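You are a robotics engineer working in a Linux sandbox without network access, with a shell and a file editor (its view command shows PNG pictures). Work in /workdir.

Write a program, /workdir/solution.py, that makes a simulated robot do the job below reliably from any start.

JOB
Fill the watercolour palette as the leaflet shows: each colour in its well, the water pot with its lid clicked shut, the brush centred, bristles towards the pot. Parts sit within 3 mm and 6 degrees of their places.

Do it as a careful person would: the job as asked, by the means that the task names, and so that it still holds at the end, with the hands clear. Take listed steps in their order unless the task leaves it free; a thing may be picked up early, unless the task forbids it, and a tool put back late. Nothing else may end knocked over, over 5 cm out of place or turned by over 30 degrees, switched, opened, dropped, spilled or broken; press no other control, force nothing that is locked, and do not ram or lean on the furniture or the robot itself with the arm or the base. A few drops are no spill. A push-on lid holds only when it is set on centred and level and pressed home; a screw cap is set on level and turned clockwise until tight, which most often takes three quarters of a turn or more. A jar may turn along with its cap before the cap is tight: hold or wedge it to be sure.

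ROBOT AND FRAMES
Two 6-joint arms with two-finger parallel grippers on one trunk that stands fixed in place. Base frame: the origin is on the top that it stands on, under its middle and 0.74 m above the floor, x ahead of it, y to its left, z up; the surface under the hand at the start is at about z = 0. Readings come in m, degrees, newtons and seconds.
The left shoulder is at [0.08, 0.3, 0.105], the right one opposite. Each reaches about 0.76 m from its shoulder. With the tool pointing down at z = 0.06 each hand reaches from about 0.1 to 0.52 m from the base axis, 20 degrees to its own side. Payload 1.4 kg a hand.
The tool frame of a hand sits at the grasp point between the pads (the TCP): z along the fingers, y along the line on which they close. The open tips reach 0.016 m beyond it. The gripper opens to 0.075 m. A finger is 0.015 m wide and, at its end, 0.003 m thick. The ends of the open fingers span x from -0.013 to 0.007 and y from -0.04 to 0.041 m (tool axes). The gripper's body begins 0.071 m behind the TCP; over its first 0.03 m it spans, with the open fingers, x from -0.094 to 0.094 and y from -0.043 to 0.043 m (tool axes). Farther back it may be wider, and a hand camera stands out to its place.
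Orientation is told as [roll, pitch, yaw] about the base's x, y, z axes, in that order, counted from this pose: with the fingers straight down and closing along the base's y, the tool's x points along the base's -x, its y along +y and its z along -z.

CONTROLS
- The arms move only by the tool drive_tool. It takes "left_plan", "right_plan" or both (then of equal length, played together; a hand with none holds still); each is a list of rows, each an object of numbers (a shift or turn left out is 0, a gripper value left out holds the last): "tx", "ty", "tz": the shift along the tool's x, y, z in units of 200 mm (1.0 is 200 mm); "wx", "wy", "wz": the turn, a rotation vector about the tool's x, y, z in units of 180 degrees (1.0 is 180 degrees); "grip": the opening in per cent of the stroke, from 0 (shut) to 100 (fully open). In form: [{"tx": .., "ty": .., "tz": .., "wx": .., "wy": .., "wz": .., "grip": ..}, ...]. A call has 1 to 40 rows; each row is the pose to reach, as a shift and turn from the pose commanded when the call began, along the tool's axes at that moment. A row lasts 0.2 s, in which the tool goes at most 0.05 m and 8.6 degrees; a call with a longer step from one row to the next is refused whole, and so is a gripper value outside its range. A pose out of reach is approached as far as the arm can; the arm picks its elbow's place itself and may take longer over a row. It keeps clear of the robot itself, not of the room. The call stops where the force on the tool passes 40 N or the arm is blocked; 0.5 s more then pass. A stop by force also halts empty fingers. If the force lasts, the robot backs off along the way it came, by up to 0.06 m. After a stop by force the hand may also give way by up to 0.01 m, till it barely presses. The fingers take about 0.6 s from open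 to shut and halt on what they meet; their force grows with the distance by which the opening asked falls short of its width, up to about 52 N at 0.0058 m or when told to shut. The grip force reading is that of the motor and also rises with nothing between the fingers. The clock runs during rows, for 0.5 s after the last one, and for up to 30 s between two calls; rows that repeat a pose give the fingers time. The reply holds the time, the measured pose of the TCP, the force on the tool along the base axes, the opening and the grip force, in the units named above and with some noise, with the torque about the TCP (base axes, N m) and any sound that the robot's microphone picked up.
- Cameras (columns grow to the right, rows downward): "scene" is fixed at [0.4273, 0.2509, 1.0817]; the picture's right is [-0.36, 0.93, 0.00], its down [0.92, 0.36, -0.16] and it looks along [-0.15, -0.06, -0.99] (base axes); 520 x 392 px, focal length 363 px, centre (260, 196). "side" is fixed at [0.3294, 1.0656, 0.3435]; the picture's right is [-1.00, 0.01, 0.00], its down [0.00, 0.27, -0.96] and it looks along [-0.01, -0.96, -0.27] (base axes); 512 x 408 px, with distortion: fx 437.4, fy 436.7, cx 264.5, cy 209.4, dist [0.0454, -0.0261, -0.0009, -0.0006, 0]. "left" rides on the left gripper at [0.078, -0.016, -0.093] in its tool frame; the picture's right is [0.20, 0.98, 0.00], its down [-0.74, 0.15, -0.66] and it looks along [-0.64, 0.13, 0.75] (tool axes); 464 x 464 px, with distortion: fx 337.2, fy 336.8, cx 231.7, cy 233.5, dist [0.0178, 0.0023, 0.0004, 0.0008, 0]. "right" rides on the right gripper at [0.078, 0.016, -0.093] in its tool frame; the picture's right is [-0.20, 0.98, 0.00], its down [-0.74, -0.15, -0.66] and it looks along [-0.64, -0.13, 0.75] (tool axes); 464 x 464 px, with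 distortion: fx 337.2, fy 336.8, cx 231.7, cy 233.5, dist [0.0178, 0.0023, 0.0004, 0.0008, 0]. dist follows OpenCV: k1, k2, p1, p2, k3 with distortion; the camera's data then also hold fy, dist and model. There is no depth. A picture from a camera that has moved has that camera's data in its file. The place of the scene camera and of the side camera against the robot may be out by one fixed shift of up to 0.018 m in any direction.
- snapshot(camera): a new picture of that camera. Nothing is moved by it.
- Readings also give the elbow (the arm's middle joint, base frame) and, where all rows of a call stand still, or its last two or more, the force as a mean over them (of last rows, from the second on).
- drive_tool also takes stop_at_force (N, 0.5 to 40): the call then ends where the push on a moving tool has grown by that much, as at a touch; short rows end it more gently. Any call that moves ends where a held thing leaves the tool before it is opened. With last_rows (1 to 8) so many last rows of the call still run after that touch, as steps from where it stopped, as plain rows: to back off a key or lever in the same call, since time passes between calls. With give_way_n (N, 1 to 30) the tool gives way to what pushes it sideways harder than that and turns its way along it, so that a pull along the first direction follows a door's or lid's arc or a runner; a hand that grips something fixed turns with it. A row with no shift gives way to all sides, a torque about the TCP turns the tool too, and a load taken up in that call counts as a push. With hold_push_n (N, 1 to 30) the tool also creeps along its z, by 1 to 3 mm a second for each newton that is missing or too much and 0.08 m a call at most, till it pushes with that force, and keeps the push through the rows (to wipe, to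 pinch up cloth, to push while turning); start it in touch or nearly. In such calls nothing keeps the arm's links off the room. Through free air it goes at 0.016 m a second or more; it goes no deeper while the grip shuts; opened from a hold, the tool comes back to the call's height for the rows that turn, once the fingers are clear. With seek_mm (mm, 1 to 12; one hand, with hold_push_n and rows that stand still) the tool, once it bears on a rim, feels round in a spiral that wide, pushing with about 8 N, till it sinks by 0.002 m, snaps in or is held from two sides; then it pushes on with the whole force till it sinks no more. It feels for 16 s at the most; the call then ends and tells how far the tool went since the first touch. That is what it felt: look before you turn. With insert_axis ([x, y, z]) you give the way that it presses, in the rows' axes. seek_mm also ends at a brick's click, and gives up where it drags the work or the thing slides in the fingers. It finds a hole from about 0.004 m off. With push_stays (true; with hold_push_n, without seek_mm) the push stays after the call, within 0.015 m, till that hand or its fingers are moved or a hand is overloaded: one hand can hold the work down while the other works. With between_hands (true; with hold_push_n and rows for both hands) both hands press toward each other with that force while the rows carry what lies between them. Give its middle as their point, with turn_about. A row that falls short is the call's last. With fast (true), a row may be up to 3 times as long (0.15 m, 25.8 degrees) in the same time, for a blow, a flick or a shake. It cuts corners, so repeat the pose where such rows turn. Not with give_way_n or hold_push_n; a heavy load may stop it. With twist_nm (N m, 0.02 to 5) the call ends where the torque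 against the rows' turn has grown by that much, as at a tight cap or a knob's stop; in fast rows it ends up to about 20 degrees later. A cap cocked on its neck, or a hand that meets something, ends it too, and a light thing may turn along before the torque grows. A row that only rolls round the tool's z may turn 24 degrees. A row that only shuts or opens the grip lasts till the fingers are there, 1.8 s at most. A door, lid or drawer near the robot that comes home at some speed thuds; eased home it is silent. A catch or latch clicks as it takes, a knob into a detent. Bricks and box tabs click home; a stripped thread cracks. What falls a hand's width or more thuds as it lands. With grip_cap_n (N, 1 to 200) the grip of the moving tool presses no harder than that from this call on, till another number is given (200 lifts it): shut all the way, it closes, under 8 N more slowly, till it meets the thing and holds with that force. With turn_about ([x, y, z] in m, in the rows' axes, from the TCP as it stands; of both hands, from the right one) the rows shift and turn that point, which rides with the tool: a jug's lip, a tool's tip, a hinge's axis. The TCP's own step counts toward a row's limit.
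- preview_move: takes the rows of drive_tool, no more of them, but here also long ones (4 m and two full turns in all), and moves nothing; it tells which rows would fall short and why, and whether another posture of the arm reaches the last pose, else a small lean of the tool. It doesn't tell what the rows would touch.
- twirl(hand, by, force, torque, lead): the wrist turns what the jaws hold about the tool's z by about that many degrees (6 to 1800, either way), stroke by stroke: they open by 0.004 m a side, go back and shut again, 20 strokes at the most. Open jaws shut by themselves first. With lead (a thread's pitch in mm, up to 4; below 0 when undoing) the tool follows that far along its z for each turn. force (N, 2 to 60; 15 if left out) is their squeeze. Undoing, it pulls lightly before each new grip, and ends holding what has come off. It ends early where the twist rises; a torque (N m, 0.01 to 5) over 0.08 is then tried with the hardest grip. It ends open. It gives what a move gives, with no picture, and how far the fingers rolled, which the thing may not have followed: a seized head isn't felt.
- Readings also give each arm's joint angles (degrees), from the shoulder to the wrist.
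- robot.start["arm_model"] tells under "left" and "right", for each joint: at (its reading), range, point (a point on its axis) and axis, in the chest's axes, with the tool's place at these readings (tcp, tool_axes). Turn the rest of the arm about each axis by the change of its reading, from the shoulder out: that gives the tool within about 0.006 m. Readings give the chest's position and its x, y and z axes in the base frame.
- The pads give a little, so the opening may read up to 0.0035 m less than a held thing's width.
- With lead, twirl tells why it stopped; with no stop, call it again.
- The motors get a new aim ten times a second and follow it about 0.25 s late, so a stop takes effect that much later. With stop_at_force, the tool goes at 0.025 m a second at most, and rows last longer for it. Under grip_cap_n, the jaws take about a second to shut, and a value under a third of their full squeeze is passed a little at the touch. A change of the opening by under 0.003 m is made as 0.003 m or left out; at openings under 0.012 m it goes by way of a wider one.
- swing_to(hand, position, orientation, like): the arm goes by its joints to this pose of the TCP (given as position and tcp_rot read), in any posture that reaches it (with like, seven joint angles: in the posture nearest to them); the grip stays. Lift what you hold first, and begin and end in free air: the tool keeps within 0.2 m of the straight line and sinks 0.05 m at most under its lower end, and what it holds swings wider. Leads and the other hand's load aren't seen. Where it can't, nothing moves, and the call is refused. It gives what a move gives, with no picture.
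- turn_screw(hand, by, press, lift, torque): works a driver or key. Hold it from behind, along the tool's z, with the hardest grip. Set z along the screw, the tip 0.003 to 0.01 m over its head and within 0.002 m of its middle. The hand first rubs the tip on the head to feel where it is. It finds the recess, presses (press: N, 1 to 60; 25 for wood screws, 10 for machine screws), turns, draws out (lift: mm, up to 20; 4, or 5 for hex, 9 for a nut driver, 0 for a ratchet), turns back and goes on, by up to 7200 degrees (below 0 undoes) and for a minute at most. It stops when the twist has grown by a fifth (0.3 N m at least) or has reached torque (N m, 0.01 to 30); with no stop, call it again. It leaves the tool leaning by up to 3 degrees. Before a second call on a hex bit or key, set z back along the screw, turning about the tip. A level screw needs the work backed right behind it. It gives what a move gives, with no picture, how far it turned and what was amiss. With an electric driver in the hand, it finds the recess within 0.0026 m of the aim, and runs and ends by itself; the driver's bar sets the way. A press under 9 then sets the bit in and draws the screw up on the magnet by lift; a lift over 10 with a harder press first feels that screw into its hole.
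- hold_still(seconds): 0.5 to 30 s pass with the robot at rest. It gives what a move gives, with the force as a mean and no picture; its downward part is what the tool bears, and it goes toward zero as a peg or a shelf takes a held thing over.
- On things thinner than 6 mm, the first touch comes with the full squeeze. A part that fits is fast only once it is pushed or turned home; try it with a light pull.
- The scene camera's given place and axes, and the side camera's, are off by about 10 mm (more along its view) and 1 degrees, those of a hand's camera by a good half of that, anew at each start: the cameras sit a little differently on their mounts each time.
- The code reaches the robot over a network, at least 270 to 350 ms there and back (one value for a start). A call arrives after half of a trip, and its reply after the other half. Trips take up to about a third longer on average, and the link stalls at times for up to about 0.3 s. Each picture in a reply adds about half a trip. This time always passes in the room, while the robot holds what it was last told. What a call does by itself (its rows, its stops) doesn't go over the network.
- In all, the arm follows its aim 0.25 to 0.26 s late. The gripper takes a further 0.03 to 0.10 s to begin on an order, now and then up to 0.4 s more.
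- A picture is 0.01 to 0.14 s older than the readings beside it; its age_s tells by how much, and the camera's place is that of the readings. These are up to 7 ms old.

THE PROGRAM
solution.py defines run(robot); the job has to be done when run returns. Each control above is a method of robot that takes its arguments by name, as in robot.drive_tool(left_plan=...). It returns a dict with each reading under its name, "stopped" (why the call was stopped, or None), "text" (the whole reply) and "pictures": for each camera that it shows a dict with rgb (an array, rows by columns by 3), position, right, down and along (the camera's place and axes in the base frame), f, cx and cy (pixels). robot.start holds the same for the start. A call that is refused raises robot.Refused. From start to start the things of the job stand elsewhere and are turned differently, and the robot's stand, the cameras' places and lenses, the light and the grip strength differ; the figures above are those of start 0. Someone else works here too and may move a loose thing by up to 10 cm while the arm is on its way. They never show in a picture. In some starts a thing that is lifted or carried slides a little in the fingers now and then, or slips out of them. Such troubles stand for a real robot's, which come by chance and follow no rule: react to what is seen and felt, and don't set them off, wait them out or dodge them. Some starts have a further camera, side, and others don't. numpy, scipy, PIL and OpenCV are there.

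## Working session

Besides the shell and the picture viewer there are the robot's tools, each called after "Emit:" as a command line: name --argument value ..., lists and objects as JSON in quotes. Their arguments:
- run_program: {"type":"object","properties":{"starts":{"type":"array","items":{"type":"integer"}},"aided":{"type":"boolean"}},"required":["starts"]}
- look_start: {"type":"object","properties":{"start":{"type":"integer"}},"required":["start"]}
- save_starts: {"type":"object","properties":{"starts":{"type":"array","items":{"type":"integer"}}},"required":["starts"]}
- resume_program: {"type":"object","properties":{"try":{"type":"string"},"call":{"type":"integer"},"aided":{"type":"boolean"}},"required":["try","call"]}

Start 0 reads:
t: 0.0
left_position: [0.3984, 0.2967, 0.1169]
left_tcp_rot: [-0.3, 0.8, 0.1]
left_ft_force: [-0.5, -0.5, 0.4]
left_moment: [-0.01, 0.01, 0.03]
left_opening: 0.0749
left_gripper_force: 0.0
left_joint angles: [0.3, 25.5, 0.0, 75.3, 80.0, 89.7, 0.4]
left_elbow: [0.194, 0.2991, 0.3431]
right_position: [0.395, -0.2962, 0.124]
right_tcp_rot: [0.3, 2.4, -0.1]
right_ft_force: [0.8, 0.5, -0.1]
right_moment: [0.03, 0.0, 0.02]
right_opening: 0.0749
right_gripper_force: 0.1
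right_joint angles: [0.4, 26.4, 0.0, 72.7, 83.3, 89.7, 0.5]
right_elbow: [0.197, -0.2992, 0.342]
chest position: [0.0001, 0.0001, 0.105]
chest axes: [[1.0, 0.0, 0.0], [0.0, 1.0, 0.0], [0.0, 0.0, 1.0]]
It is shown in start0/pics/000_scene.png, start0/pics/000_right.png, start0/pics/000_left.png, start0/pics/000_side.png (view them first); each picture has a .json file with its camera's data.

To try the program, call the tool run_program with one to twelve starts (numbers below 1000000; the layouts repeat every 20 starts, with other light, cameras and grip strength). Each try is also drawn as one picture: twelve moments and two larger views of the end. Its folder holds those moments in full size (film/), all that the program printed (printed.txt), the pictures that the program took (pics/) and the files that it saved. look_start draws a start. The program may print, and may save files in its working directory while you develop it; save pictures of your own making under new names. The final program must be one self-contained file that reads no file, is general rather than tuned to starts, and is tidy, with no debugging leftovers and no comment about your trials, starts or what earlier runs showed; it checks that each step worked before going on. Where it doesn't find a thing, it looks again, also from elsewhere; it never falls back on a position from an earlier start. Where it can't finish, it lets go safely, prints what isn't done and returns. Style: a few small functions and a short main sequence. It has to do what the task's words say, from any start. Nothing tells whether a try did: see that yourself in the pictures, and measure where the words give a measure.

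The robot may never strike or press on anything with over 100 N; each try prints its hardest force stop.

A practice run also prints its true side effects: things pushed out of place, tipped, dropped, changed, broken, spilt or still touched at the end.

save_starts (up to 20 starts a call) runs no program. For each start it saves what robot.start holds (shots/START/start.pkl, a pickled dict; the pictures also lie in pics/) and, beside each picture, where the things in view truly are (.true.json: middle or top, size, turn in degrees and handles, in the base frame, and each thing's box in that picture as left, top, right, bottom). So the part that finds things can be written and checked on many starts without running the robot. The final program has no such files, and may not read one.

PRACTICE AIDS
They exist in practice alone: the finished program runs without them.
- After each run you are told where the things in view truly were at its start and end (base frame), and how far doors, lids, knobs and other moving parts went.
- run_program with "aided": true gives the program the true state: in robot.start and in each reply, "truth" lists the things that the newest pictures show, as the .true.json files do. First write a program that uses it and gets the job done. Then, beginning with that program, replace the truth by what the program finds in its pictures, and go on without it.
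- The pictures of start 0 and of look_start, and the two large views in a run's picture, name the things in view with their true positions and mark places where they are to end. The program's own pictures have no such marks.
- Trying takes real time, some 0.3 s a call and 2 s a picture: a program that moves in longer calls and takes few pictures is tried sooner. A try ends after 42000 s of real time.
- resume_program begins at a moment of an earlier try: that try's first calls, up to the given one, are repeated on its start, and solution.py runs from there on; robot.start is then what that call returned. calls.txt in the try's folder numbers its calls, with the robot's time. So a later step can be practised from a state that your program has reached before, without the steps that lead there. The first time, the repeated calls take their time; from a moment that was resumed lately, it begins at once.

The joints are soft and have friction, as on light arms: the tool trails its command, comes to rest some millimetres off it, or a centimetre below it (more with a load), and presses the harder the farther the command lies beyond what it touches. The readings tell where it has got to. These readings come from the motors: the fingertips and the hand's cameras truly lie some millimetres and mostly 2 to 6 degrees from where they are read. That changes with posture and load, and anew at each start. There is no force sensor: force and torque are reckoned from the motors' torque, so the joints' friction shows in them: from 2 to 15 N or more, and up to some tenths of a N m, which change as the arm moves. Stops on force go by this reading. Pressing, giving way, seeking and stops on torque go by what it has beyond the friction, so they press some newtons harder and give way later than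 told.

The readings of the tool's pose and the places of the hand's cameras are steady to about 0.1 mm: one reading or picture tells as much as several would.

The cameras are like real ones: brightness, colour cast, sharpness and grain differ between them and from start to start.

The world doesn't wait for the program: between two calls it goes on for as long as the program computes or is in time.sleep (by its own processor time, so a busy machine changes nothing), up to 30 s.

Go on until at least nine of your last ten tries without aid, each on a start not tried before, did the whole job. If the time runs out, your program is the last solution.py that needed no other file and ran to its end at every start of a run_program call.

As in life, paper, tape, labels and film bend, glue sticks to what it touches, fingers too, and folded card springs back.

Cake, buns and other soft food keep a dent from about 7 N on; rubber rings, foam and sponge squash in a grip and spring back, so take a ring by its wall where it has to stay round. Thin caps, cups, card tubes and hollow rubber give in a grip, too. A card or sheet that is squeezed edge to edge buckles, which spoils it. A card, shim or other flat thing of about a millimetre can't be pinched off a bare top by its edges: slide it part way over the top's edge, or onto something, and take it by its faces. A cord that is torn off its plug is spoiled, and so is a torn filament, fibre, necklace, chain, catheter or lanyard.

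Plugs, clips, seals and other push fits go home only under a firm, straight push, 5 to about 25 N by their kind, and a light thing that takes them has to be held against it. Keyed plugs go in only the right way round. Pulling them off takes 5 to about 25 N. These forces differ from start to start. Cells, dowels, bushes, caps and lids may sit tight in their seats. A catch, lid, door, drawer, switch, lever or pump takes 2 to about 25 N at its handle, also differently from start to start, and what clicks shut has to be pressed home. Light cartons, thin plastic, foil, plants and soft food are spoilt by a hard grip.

```bash
cd /workdir; ls -laR . | head -50; cat start0/pics/*.json | head -150; nproc; free -g; python3 -V
```

```text
.:
total 16
drwxr-xr-x  4 agent agent 4096 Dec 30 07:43 .
drwxr-xr-x 22 root  root  4096 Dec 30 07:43 ..
drwxr-xr-x  2 agent agent 4096 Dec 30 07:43 pics
drwxr-xr-x  3 agent agent 4096 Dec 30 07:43 start0

./pics:
total 8
drwxr-xr-x 2 agent agent 4096 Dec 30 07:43 .
drwxr-xr-x 4 agent agent 4096 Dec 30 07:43 ..

./start0:
total 12
drwxr-xr-x 3 agent agent 4096 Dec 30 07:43 .
drwxr-xr-x 4 agent agent 4096 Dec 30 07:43 ..
drwxr-xr-x 2 agent agent 4096 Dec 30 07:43 pics

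./start0/pics:
total 1372
drwxr-xr-x 2 agent agent   4096 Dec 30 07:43 .
drwxr-xr-x 3 agent agent   4096 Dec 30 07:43 ..
-rw-r--r-- 1 agent agent    275 Jan  1  1970 000_left.json
-rw-r--r-- 1 agent agent 303592 Jan  1  1970 000_left.png
-rw-r--r-- 1 agent agent    274 Jan  1  1970 000_right.json
-rw-r--r-- 1 agent agent 313229 Jan  1  1970 000_right.png
-rw-r--r-- 1 agent agent    198 Jan  1  1970 000_scene.json
-rw-r--r-- 1 agent agent 383977 Jan  1  1970 000_scene.png
-rw-r--r-- 1 agent agent    273 Jan  1  1970 000_side.json
-rw-r--r-- 1 agent agent 369224 Jan  1  1970 000_side.png
{"position": [0.3222, 0.2815, 0.2124], "right": [-0.2056, 0.9786, -0.0025], "down": [0.7475, 0.1587, 0.645], "along": [0.6317, 0.1308, -0.7642], "f": 337.2, "cx": 231.7, "cy": 233.5, "fy": 336.8, "dist": [0.0178, 0.0023, 0.0004, 0.0008, 0], "model": "radial", "age_s": 0.029}{"position": [0.3207, -0.28, 0.22], "right": [0.2032, 0.9792, -0.0036], "down": [0.7652, -0.1566, 0.6244], "along": [0.6108, -0.1296, -0.7811], "f": 337.2, "cx": 231.7, "cy": 233.5, "fy": 336.8, "dist": [0.0178, 0.0023, 0.0004, 0.0008, 0], "model": "radial", "age_s": 0.026}{"position": [0.4273, 0.2509, 1.0817], "right": [-0.3612, 0.9325, 0.0], "down": [0.9209, 0.3567, -0.1574], "along": [-0.1467, -0.0568, -0.9875], "f": 363.2, "cx": 260.0, "cy": 196.0, "age_s": 0.044}{"position": [0.3294, 1.0656, 0.3435], "right": [-1.0, 0.009, 0.0], "down": [0.0024, 0.2676, -0.9635], "along": [-0.0087, -0.9635, -0.2677], "f": 437.4, "cx": 264.5, "cy": 209.4, "fy": 436.7, "dist": [0.0454, -0.0261, -0.0009, -0.0006, 0], "model": "radial", "age_s": 0.06}2
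               total        used        free      shared  buff/cache   available
Mem:               3           0           3           0           0           3
Swap:              0           0           0
Python 3.13.15
```

View /workdir/start0/pics/000_scene.png

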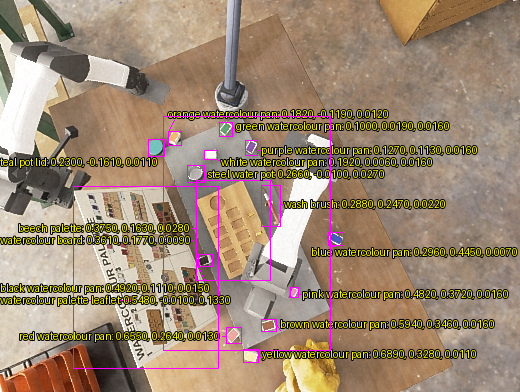

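View /workdir/start0/pics/000_right.png

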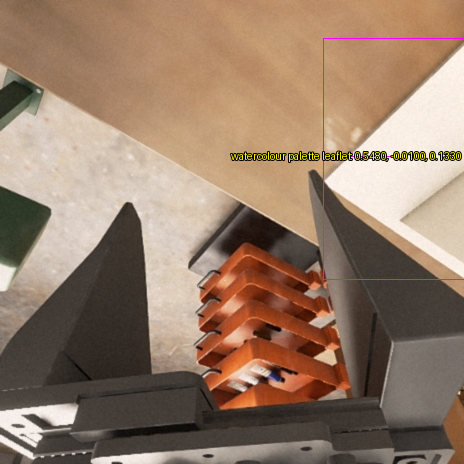

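View /workdir/start0/pics/000_left.png

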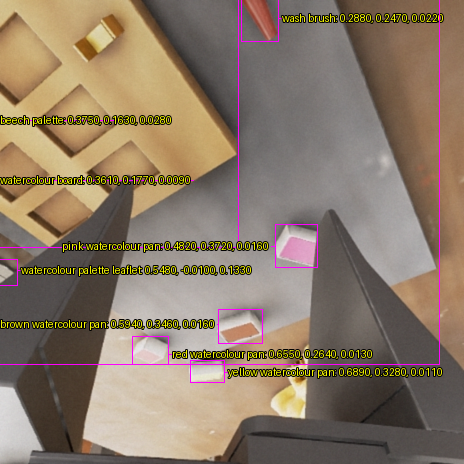

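View /workdir/start0/pics/000_side.png

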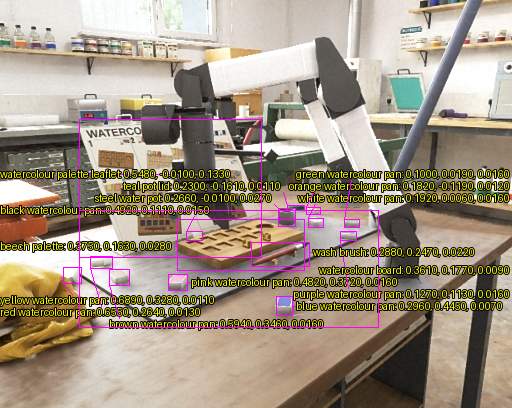

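Emit:
save_starts --starts '[0,1,2,3,4,5,6,7,8,9,10,11,12,13,14,15,16,17,18,19]'

```text
shots/0: start.pkl, pics/000_scene.true.json, pics/000_right.true.json, pics/000_left.true.json, pics/000_side.true.json
shots/1: start.pkl, pics/000_scene.true.json, pics/000_right.true.json, pics/000_left.true.json, pics/000_side.true.json
shots/2: start.pkl, pics/000_scene.true.json, pics/000_right.true.json, pics/000_left.true.json, pics/000_side.true.json
shots/3: start.pkl, pics/000_scene.true.json, pics/000_right.true.json, pics/000_left.true.json, pics/000_side.true.json
shots/4: start.pkl, pics/000_scene.true.json, pics/000_right.true.json, pics/000_left.true.json, pics/000_side.true.json
shots/5: start.pkl, pics/000_scene.true.json, pics/000_right.true.json, pics/000_left.true.json, pics/000_side.true.json
shots/6: start.pkl, pics/000_scene.true.json, pics/000_right.true.json, pics/000_left.true.json, pics/000_side.true.json
shots/7: start.pkl, pics/000_scene.true.json, pics/000_right.true.json, pics/000_left.true.json, pics/000_side.true.json
shots/8: start.pkl, pics/000_scene.true.json, pics/000_right.true.json, pics/000_left.true.json, pics/000_side.true.json
shots/9: start.pkl, pics/000_scene.true.json, pics/000_right.true.json, pics/000_left.true.json, pics/000_side.true.json
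shots/10: start.pkl, pics/000_scene.true.json, pics/000_right.true.json, pics/000_left.true.json, pics/000_side.true.json
shots/11: start.pkl, pics/000_scene.true.json, pics/000_right.true.json, pics/000_left.true.json, pics/000_side.true.json
shots/12: start.pkl, pics/000_scene.true.json, pics/000_right.true.json, pics/000_left.true.json, pics/000_side.true.json
shots/13: start.pkl, pics/000_scene.true.json, pics/000_right.true.json, pics/000_left.true.json, pics/000_side.true.json
shots/14: start.pkl, pics/000_scene.true.json, pics/000_right.true.json, pics/000_left.true.json, pics/000_side.true.json
shots/15: start.pkl, pics/000_scene.true.json, pics/000_right.true.json, pics/000_left.true.json, pics/000_side.true.json
shots/16: start.pkl, pics/000_scene.true.json, pics/000_right.true.json, pics/000_left.true.json, pics/000_side.true.json
shots/17: start.pkl, pics/000_scene.true.json, pics/000_right.true.json, pics/000_left.true.json, pics/000_side.true.json
shots/18: start.pkl, pics/000_scene.true.json, pics/000_right.true.json, pics/000_left.true.json, pics/000_side.true.json
shots/19: start.pkl, pics/000_scene.true.json, pics/000_right.true.json, pics/000_left.true.json, pics/000_side.true.json
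```

Emit:
look_start --start 1

```text
t: 0.0
left_position: [0.3977, 0.2959, 0.1124]
left_tcp_rot: [-0.4, 1.1, 0.0]
left_ft_force: [-1.0, 0.0, 0.4]
left_moment: [0.01, -0.01, -0.02]
left_opening: 0.0749
left_gripper_force: 0.1
left_joint angles: [0.4, 25.6, 0.0, 76.2, 79.3, 89.6, 0.4]
left_elbow: [0.1941, 0.2989, 0.3428]
right_position: [0.3987, -0.2963, 0.1186]
right_tcp_rot: [0.4, 1.7, 0.0]
right_ft_force: [-0.1, -0.3, 0.1]
right_moment: [-0.01, 0.01, 0.0]
right_opening: 0.0749
right_gripper_force: 0.1
right_joint angles: [0.4, 26.5, 0.0, 73.5, 81.6, 89.6, 0.4]
right_elbow: [0.1978, -0.2991, 0.341]
chest position: [0.0001, 0.0001, 0.105]
chest axes: [[1.0, 0.0, 0.0], [0.0, 1.0, 0.0], [0.0, 0.0, 1.0]]
pictures: runs/002_start1/pics/000_scene.png, runs/002_start1/pics/000_right.png, runs/002_start1/pics/000_left.png, runs/002_start1/pics/000_side.png
```

```bash
cd /workdir; ls -R shots/0; cat shots/0/pics/000_scene.true.json; echo; python3 -c "
import pickle
d=pickle.load(open('shots/0/start.pkl','rb'))
for k,v in d.items():
    if k=='pictures':
        for c,p in v.items(): print(c,{a:(b if a!='rgb' else b.shape) for a,b in p.items()})
    else: print(k,repr(v))
"; pip list 2>/dev/null
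```

```text
shots/0:
pics
start.pkl

shots/0/pics:
000_left.json
000_left.png
000_left.true.json
000_right.json
000_right.png
000_right.true.json
000_scene.json
000_scene.png
000_scene.true.json
000_side.json
000_side.png
000_side.true.json
{"time_s": 0.0, "things": [{"name": "beech palette", "centre": [0.375, 0.163, 0.028], "size": [0.25, 0.15, 0.037], "yaw": -135.0, "tilt": 0, "foot_top_z": [0.009, 0.046], "box": [196, 180, 270, 280]}, {"name": "white watercolour pan", "centre": [0.192, 0.006, 0.016], "size": [0.024, 0.036, 0.014], "yaw": 26.0, "tilt": 0, "foot_top_z": [0.009, 0.023], "box": [204, 150, 217, 159]}, {"name": "yellow watercolour pan", "centre": [0.689, 0.328, 0.011], "size": [0.024, 0.036, 0.014], "yaw": 3.0, "tilt": 14, "foot_top_z": [0.0, 0.023], "box": [243, 349, 258, 362]}, {"name": "orange watercolour pan", "centre": [0.182, -0.119, 0.012], "size": [0.024, 0.036, 0.014], "yaw": 88.0, "tilt": 15, "foot_top_z": [0.0, 0.024], "box": [168, 131, 181, 145]}, {"name": "red watercolour pan", "centre": [0.655, 0.264, 0.013], "size": [0.024, 0.036, 0.014], "yaw": -114.0, "tilt": 18, "foot_top_z": [0.0, 0.026], "box": [226, 327, 241, 343]}, {"name": "pink watercolour pan", "centre": [0.482, 0.372, 0.016], "size": [0.024, 0.036, 0.014], "yaw": -8.0, "tilt": 0, "foot_top_z": [0.009, 0.023], "box": [290, 287, 298, 297]}, {"name": "purple watercolour pan", "centre": [0.127, 0.113, 0.016], "size": [0.024, 0.036, 0.014], "yaw": -97.0, "tilt": 0, "foot_top_z": [0.009, 0.023], "box": [245, 140, 257, 155]}, {"name": "blue watercolour pan", "centre": [0.296, 0.445, 0.007], "size": [0.024, 0.036, 0.014], "yaw": 171.0, "tilt": 0, "foot_top_z": [0.0, 0.014], "box": [328, 232, 343, 245]}, {"name": "green watercolour pan", "centre": [0.1, 0.019, 0.016], "size": [0.024, 0.036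, 0.014], "yaw": 74.0, "tilt": 0, "foot_top_z": [0.009, 0.023], "box": [219, 122, 232, 136]}, {"name": "brown watercolour pan", "centre": [0.594, 0.346, 0.016], "size": [0.024, 0.036, 0.014], "yaw": -143.0, "tilt": 0, "foot_top_z": [0.009, 0.023], "box": [261, 319, 276, 331]}, {"name": "black watercolour pan", "centre": [0.492, 0.111, 0.015], "size": [0.024, 0.036, 0.014], "yaw": 41.0, "tilt": 28, "foot_top_z": [0.0, 0.03], "box": [198, 254, 212, 266]}, {"name": "steel water pot", "centre": [0.266, -0.01, 0.027], "size": [0.044, 0.044, 0.036], "yaw": 131.0, "tilt": 0, "foot_top_z": [0.009, 0.045], "box": [187, 165, 204, 182]}, {"name": "wash brush", "centre": [0.288, 0.247, 0.022], "size": [0.173, 0.012, 0.012], "yaw": -135.0, "tilt": 9, "foot_top_z": [0.016, 0.029], "box": [261, 185, 280, 226]}, {"name": "teal pot lid", "centre": [0.23, -0.161, 0.011], "size": [0.05, 0.05, 0.012], "yaw": 155.0, "tilt": 11, "foot_top_z": [-0.002, 0.023], "box": [148, 139, 164, 156]}, {"name": "watercolour board", "centre": [0.361, 0.177, 0.009], "size": [0.64, 0.27, 0.019], "yaw": -135.0, "tilt": 0, "foot_top_z": [0.0, 0.019], "box": [163, 116, 330, 350]}, {"name": "watercolour palette leaflet", "centre": [0.548, -0.01, 0.133], "size": [0.42, 0.193, 0.265], "yaw": -135.0, "tilt": 0, "foot_top_z": [0.0, 0.265], "box": [73, 186, 218, 368]}]}
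stopped None
text 't: 0.0\nleft_position: [0.3984, 0.2967, 0.1169]\nleft_tcp_rot: [-0.3, 0.8, 0.1]\nleft_ft_force: [-0.5, -0.5, 0.4]\nleft_moment: [-0.01, 0.01, 0.03]\nleft_opening: 0.0749\nleft_gripper_force: 0.0\nleft_joint angles: [0.3, 25.5, 0.0, 75.3, 80.0, 89.7, 0.4]\nleft_elbow: [0.194, 0.2991, 0.3431]\nright_position: [0.395, -0.2962, 0.124]\nright_tcp_rot: [0.3, 2.4, -0.1]\nright_ft_force: [0.8, 0.5, -0.1]\nright_moment: [0.03, 0.0, 0.02]\nright_opening: 0.0749\nright_gripper_force: 0.1\nright_joint angles: [0.4, 26.4, 0.0, 72.7, 83.3, 89.7, 0.5]\nright_elbow: [0.197, -0.2992, 0.342]\nchest position: [0.0001, 0.0001, 0.105]\nchest axes: [[1.0, 0.0, 0.0], [0.0, 1.0, 0.0], [0.0, 0.0, 1.0]]'
t 0.0
left_position [0.3984, 0.2967, 0.1169]
left_tcp_rot [-0.3, 0.8, 0.1]
left_ft_force [-0.5, -0.5, 0.4]
left_moment [-0.01, 0.01, 0.03]
left_opening 0.0749
left_gripper_force 0.0
left_joint angles [0.3, 25.5, 0.0, 75.3, 80.0, 89.7, 0.4]
left_elbow [0.194, 0.2991, 0.3431]
right_position [0.395, -0.2962, 0.124]
right_tcp_rot [0.3, 2.4, -0.1]
right_ft_force [0.8, 0.5, -0.1]
right_moment [0.03, 0.0, 0.02]
right_opening 0.0749
right_gripper_force 0.1
right_joint angles [0.4, 26.4, 0.0, 72.7, 83.3, 89.7, 0.5]
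right_elbow [0.197, -0.2992, 0.342]
chest position [0.0001, 0.0001, 0.105]
chest axes [[1.0, 0.0, 0.0], [0.0, 1.0, 0.0], [0.0, 0.0, 1.0]]
scene {'position': array([0.4273, 0.2509, 1.0817]), 'right': array([-0.3612,  0.9325,  0.    ]), 'down': array([ 0.9209,  0.3567, -0.1574]), 'along': array([-0.1467, -0.0568, -0.9875]), 'f': 363.2, 'cx': 260.0, 'cy': 196.0, 'age_s': 0.044, 'rgb': (392, 520, 3)}
right {'position': array([ 0.3207, -0.28  ,  0.22  ]), 'right': array([ 0.2032,  0.9792, -0.0036]), 'down': array([ 0.7652, -0.1566,  0.6244]), 'along': array([ 0.6108, -0.1296, -0.7811]), 'f': 337.2, 'cx': 231.7, 'cy': 233.5, 'fy': 336.8, 'dist': array([0.0178, 0.0023, 0.0004, 0.0008, 0.    ]), 'model': 'radial', 'age_s': 0.026, 'rgb': (464, 464, 3)}
left {'position': array([0.3222, 0.2815, 0.2124]), 'right': array([-0.2056,  0.9786, -0.0025]), 'down': array([0.7475, 0.1587, 0.645 ]), 'along': array([ 0.6317,  0.1308, -0.7642]), 'f': 337.2, 'cx': 231.7, 'cy': 233.5, 'fy': 336.8, 'dist': array([0.0178, 0.0023, 0.0004, 0.0008, 0.    ]), 'model': 'radial', 'age_s': 0.029, 'rgb': (464, 464, 3)}
side {'position': array([0.3294, 1.0656, 0.3435]), 'right': array([-1.   ,  0.009,  0.   ]), 'down': array([ 0.0024,  0.2676, -0.9635]), 'along': array([-0.0087, -0.9635, -0.2677]), 'f': 437.4, 'cx': 264.5, 'cy': 209.4, 'fy': 436.7, 'dist': array([ 0.0454, -0.0261, -0.0009, -0.0006,  0.    ]), 'model': 'radial', 'age_s': 0.06, 'rgb': (408, 512, 3)}
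arm_model {'left': {'at': [0.33, 25.48, 0.0, 75.27, 80.03, 89.66, 0.43], 'range': [[-148.0, 173.0], [-88.0, 118.0], [0.0, 0.0], [2.0, 175.0], [-88.0, 88.0], [2.0, 178.0], [-118.0, 118.0]], 'point': [[0.06, 0.3, -0.0409], [0.08, 0.2999, 0.0], [0.08, 0.2999, 0.0], [0.1936, 0.2992, 0.2384], [0.4455, 0.2978, 0.2516], [0.484, 0.2976, 0.1771], [0.444, 0.2976, 0.1423]], 'axis': [[0.0, 0.0, -1.0], [0.0057, 1.0, 0.0], [0.0, 0.0, 0.0], [0.0057, 1.0, 0.0], [0.0057, 1.0, 0.0], [0.9999, -0.0057, -0.0136], [0.0136, 0.0058, 0.9999]], 'slides': [False, False, False, False, False, False, False], 'tcp': [0.3982, 0.2967, 0.0119], 'tool_axes': [[-0.9999, -0.0017, 0.0136], [-0.0018, 1.0, -0.0058], [-0.0136, -0.0058, -0.9999]]}, 'right': {'at': [0.42, 26.36, 0.0, 72.71, 83.28, 89.71, 0.51], 'range': [[-148.0, 173.0], [-88.0, 118.0], [0.0, 0.0], [2.0, 175.0], [-88.0, 88.0], [2.0, 178.0], [-118.0, 118.0]], 'point': [[0.06, -0.3, -0.0409], [0.08, -0.2998, 0.0], [0.08, -0.2998, 0.0], [0.1972, -0.299, 0.2366], [0.4486, -0.2971, 0.2572], [0.485, -0.2969, 0.1816], [0.4441, -0.297, 0.148]], 'axis': [[0.0, 0.0, 1.0], [-0.0074, 1.0, 0.0], [0.0, 0.0, 0.0], [-0.0074, 1.0, 0.0], [-0.0074, 1.0, 0.0], [-0.9991, -0.0074, 0.0412], [-0.0412, 0.0048, -0.9991]], 'slides': [False, False, False, False, False, False, False], 'tcp': [0.3948, -0.2963, 0.0189], 'tool_axes': [[-0.9992, 0.0015, 0.0412], [0.0017, 1.0, 0.0047], [-0.0412, 0.0048, -0.9991]]}}
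```

View /workdir/runs/002_start1/pics/000_scene.png

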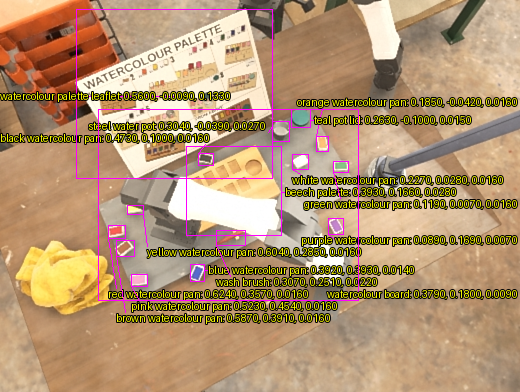

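```bash
cd /workdir; mkdir -p tmp; python3 -c "
import pickle,cv2,numpy as np,json
for g in range(3):
    ims=[]
    for s in range(g*8,min(20,g*8+8)):
        d=pickle.load(open(f'shots/{s}/start.pkl','rb'))
        im=d['pictures']['scene']['rgb'][:,:,::-1].copy()
        c=np.zeros((420,560,3),np.uint8); c[:im.shape[0],:im.shape[1]]=im[:420,:560]
        cv2.putText(c,str(s),(5,20),0,0.7,(0,0,255),2)
        ims.append(c)
        print(s,{k:(v['rgb'].shape,round(v['f'])) for k,v in d['pictures'].items()},d['pictures']['scene']['position'],d['pictures'].get('side',{}).get('position'))
    while len(ims)<9: ims.append(np.zeros_like(ims[0]))
    cv2.imwrite(f'tmp/m{g}.png',np.vstack([np.hstack(ims[i*3:i*3+3]) for i in range(3)]))
d=pickle.load(open('shots/1/start.pkl','rb'))
cv2.imwrite('tmp/s1.png',cv2.resize(d['pictures']['scene']['rgb'][:,:,::-1],None,fx=3,fy=3,interpolation=cv2.INTER_CUBIC))
"
python3 -c "import cv2,scipy,numpy,PIL;print(cv2.__version__,scipy.__version__,numpy.__version__)"; python3 -c "import matplotlib" ; python3 -c "import torch"; python3 -c "import mujoco"; which gcc
```

```text
0 {'scene': ((392, 520, 3), 363), 'right': ((464, 464, 3), 337), 'left': ((464, 464, 3), 337), 'side': ((408, 512, 3), 437)} [0.4273 0.2509 1.0817] [0.3294 1.0656 0.3435]
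1 {'scene': ((392, 520, 3), 419), 'right': ((464, 464, 3), 337), 'left': ((464, 464, 3), 337), 'side': ((408, 512, 3), 378)} [0.2251 0.4486 1.082 ] [-0.173  -0.4941  0.5137]
2 {'scene': ((392, 520, 3), 432), 'right': ((464, 464, 3), 337), 'left': ((464, 464, 3), 337), 'side': ((408, 512, 3), 553)} [0.3043 0.533  1.0517] [0.591  1.4255 0.4635]
3 {'scene': ((392, 520, 3), 529), 'right': ((464, 464, 3), 337), 'left': ((464, 464, 3), 337), 'side': ((408, 512, 3), 553)} [0.1809 0.4309 1.0511] [0.7378 0.9882 0.3841]
4 {'scene': ((392, 520, 3), 538), 'right': ((464, 464, 3), 337), 'left': ((464, 464, 3), 337), 'side': ((408, 512, 3), 553)} [0.5432 0.2607 1.3788] [-1.5274 -0.3353  0.9799]
5 {'scene': ((392, 520, 3), 538), 'right': ((464, 464, 3), 337), 'left': ((464, 464, 3), 337), 'side': ((408, 512, 3), 457)} [0.7566 0.1476 1.3792] [-0.459  -0.0545  0.3266]
6 {'scene': ((392, 520, 3), 442), 'right': ((464, 464, 3), 337), 'left': ((464, 464, 3), 337), 'side': ((408, 512, 3), 479)} [0.2011 0.4013 1.0804] [0.5874 1.0741 0.326 ]
7 {'scene': ((392, 520, 3), 538), 'right': ((464, 464, 3), 337), 'left': ((464, 464, 3), 337), 'side': ((408, 512, 3), 452)} [-0.0432  0.2941  1.3388] [-0.4391  0.004   0.4792]
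8 {'scene': ((392, 520, 3), 377), 'right': ((464, 464, 3), 337), 'left': ((464, 464, 3), 337), 'side': ((408, 512, 3), 553)} [0.4217 0.2141 1.1244] [0.6911 1.4274 0.4718]
9 {'scene': ((392, 520, 3), 500), 'right': ((464, 464, 3), 337), 'left': ((464, 464, 3), 337), 'side': ((408, 512, 3), 553)} [0.6906 0.0866 1.0097] [-1.1386 -0.3499  0.4156]
10 {'scene': ((392, 520, 3), 452), 'right': ((464, 464, 3), 337), 'left': ((464, 464, 3), 337), 'side': ((408, 512, 3), 553)} [0.4228 0.2232 1.1125] [0.7796 0.9745 0.467 ]
11 {'scene': ((392, 520, 3), 335), 'right': ((464, 464, 3), 337), 'left': ((464, 464, 3), 337), 'side': ((408, 512, 3), 423)} [0.322  0.0848 1.0598] [-0.4604  0.0823  0.4229]
12 {'scene': ((392, 520, 3), 430), 'right': ((464, 464, 3), 337), 'left': ((464, 464, 3), 337), 'side': ((408, 512, 3), 553)} [0.6837 0.1923 1.0381] [0.821  1.74   0.5537]
13 {'scene': ((392, 520, 3), 405), 'right': ((464, 464, 3), 337), 'left': ((464, 464, 3), 337), 'side': ((408, 512, 3), 462)} [0.5196 0.1822 1.0928] [-0.5533  0.0808  0.3908]
14 {'scene': ((392, 520, 3), 538), 'right': ((464, 464, 3), 337), 'left': ((464, 464, 3), 337), 'side': ((408, 512, 3), 553)} [0.4874 0.3132 1.4143] [0.3659 1.7892 0.4403]
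15 {'scene': ((392, 520, 3), 386), 'right': ((464, 464, 3), 337), 'left': ((464, 464, 3), 337), 'side': ((408, 512, 3), 524)} [0.1168 0.3169 1.0862] [0.5538 1.0957 0.3635]
16 {'scene': ((392, 520, 3), 447), 'right': ((464, 464, 3), 337), 'left': ((464, 464, 3), 337), 'side': ((408, 512, 3), 553)} [0.5389 0.3401 1.0679] [0.7215 1.3676 0.4299]
17 {'scene': ((392, 520, 3), 538), 'right': ((464, 464, 3), 337), 'left': ((464, 464, 3), 337), 'side': ((408, 512, 3), 553)} [0.7139 0.0288 1.3833] [-0.8899 -0.0474  0.492 ]
18 {'scene': ((392, 520, 3), 538), 'right': ((464, 464, 3), 337), 'left': ((464, 464, 3), 337), 'side': ((408, 512, 3), 553)} [0.5387 0.3035 1.3972] [0.3639 1.3279 0.5804]
19 {'scene': ((392, 520, 3), 538), 'right': ((464, 464, 3), 337), 'left': ((464, 464, 3), 337), 'side': ((408, 512, 3), 517)} [0.1644 0.6722 1.3857] [0.5063 1.0898 0.5289]
4.12.0 1.16.1 2.3.5Traceback (most recent call last):
  File "<string>", line 1, in <module>
    import matplotlib
ModuleNotFoundError: No module named 'matplotlib'
Traceback (most recent call last):
  File "<string>", line 1, in <module>
    import torch
ModuleNotFoundError: No module named 'torch'
which: no gcc in (/usr/local/sbin:/usr/local/bin:/usr/sbin:/usr/bin:/sbin:/bin)
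```

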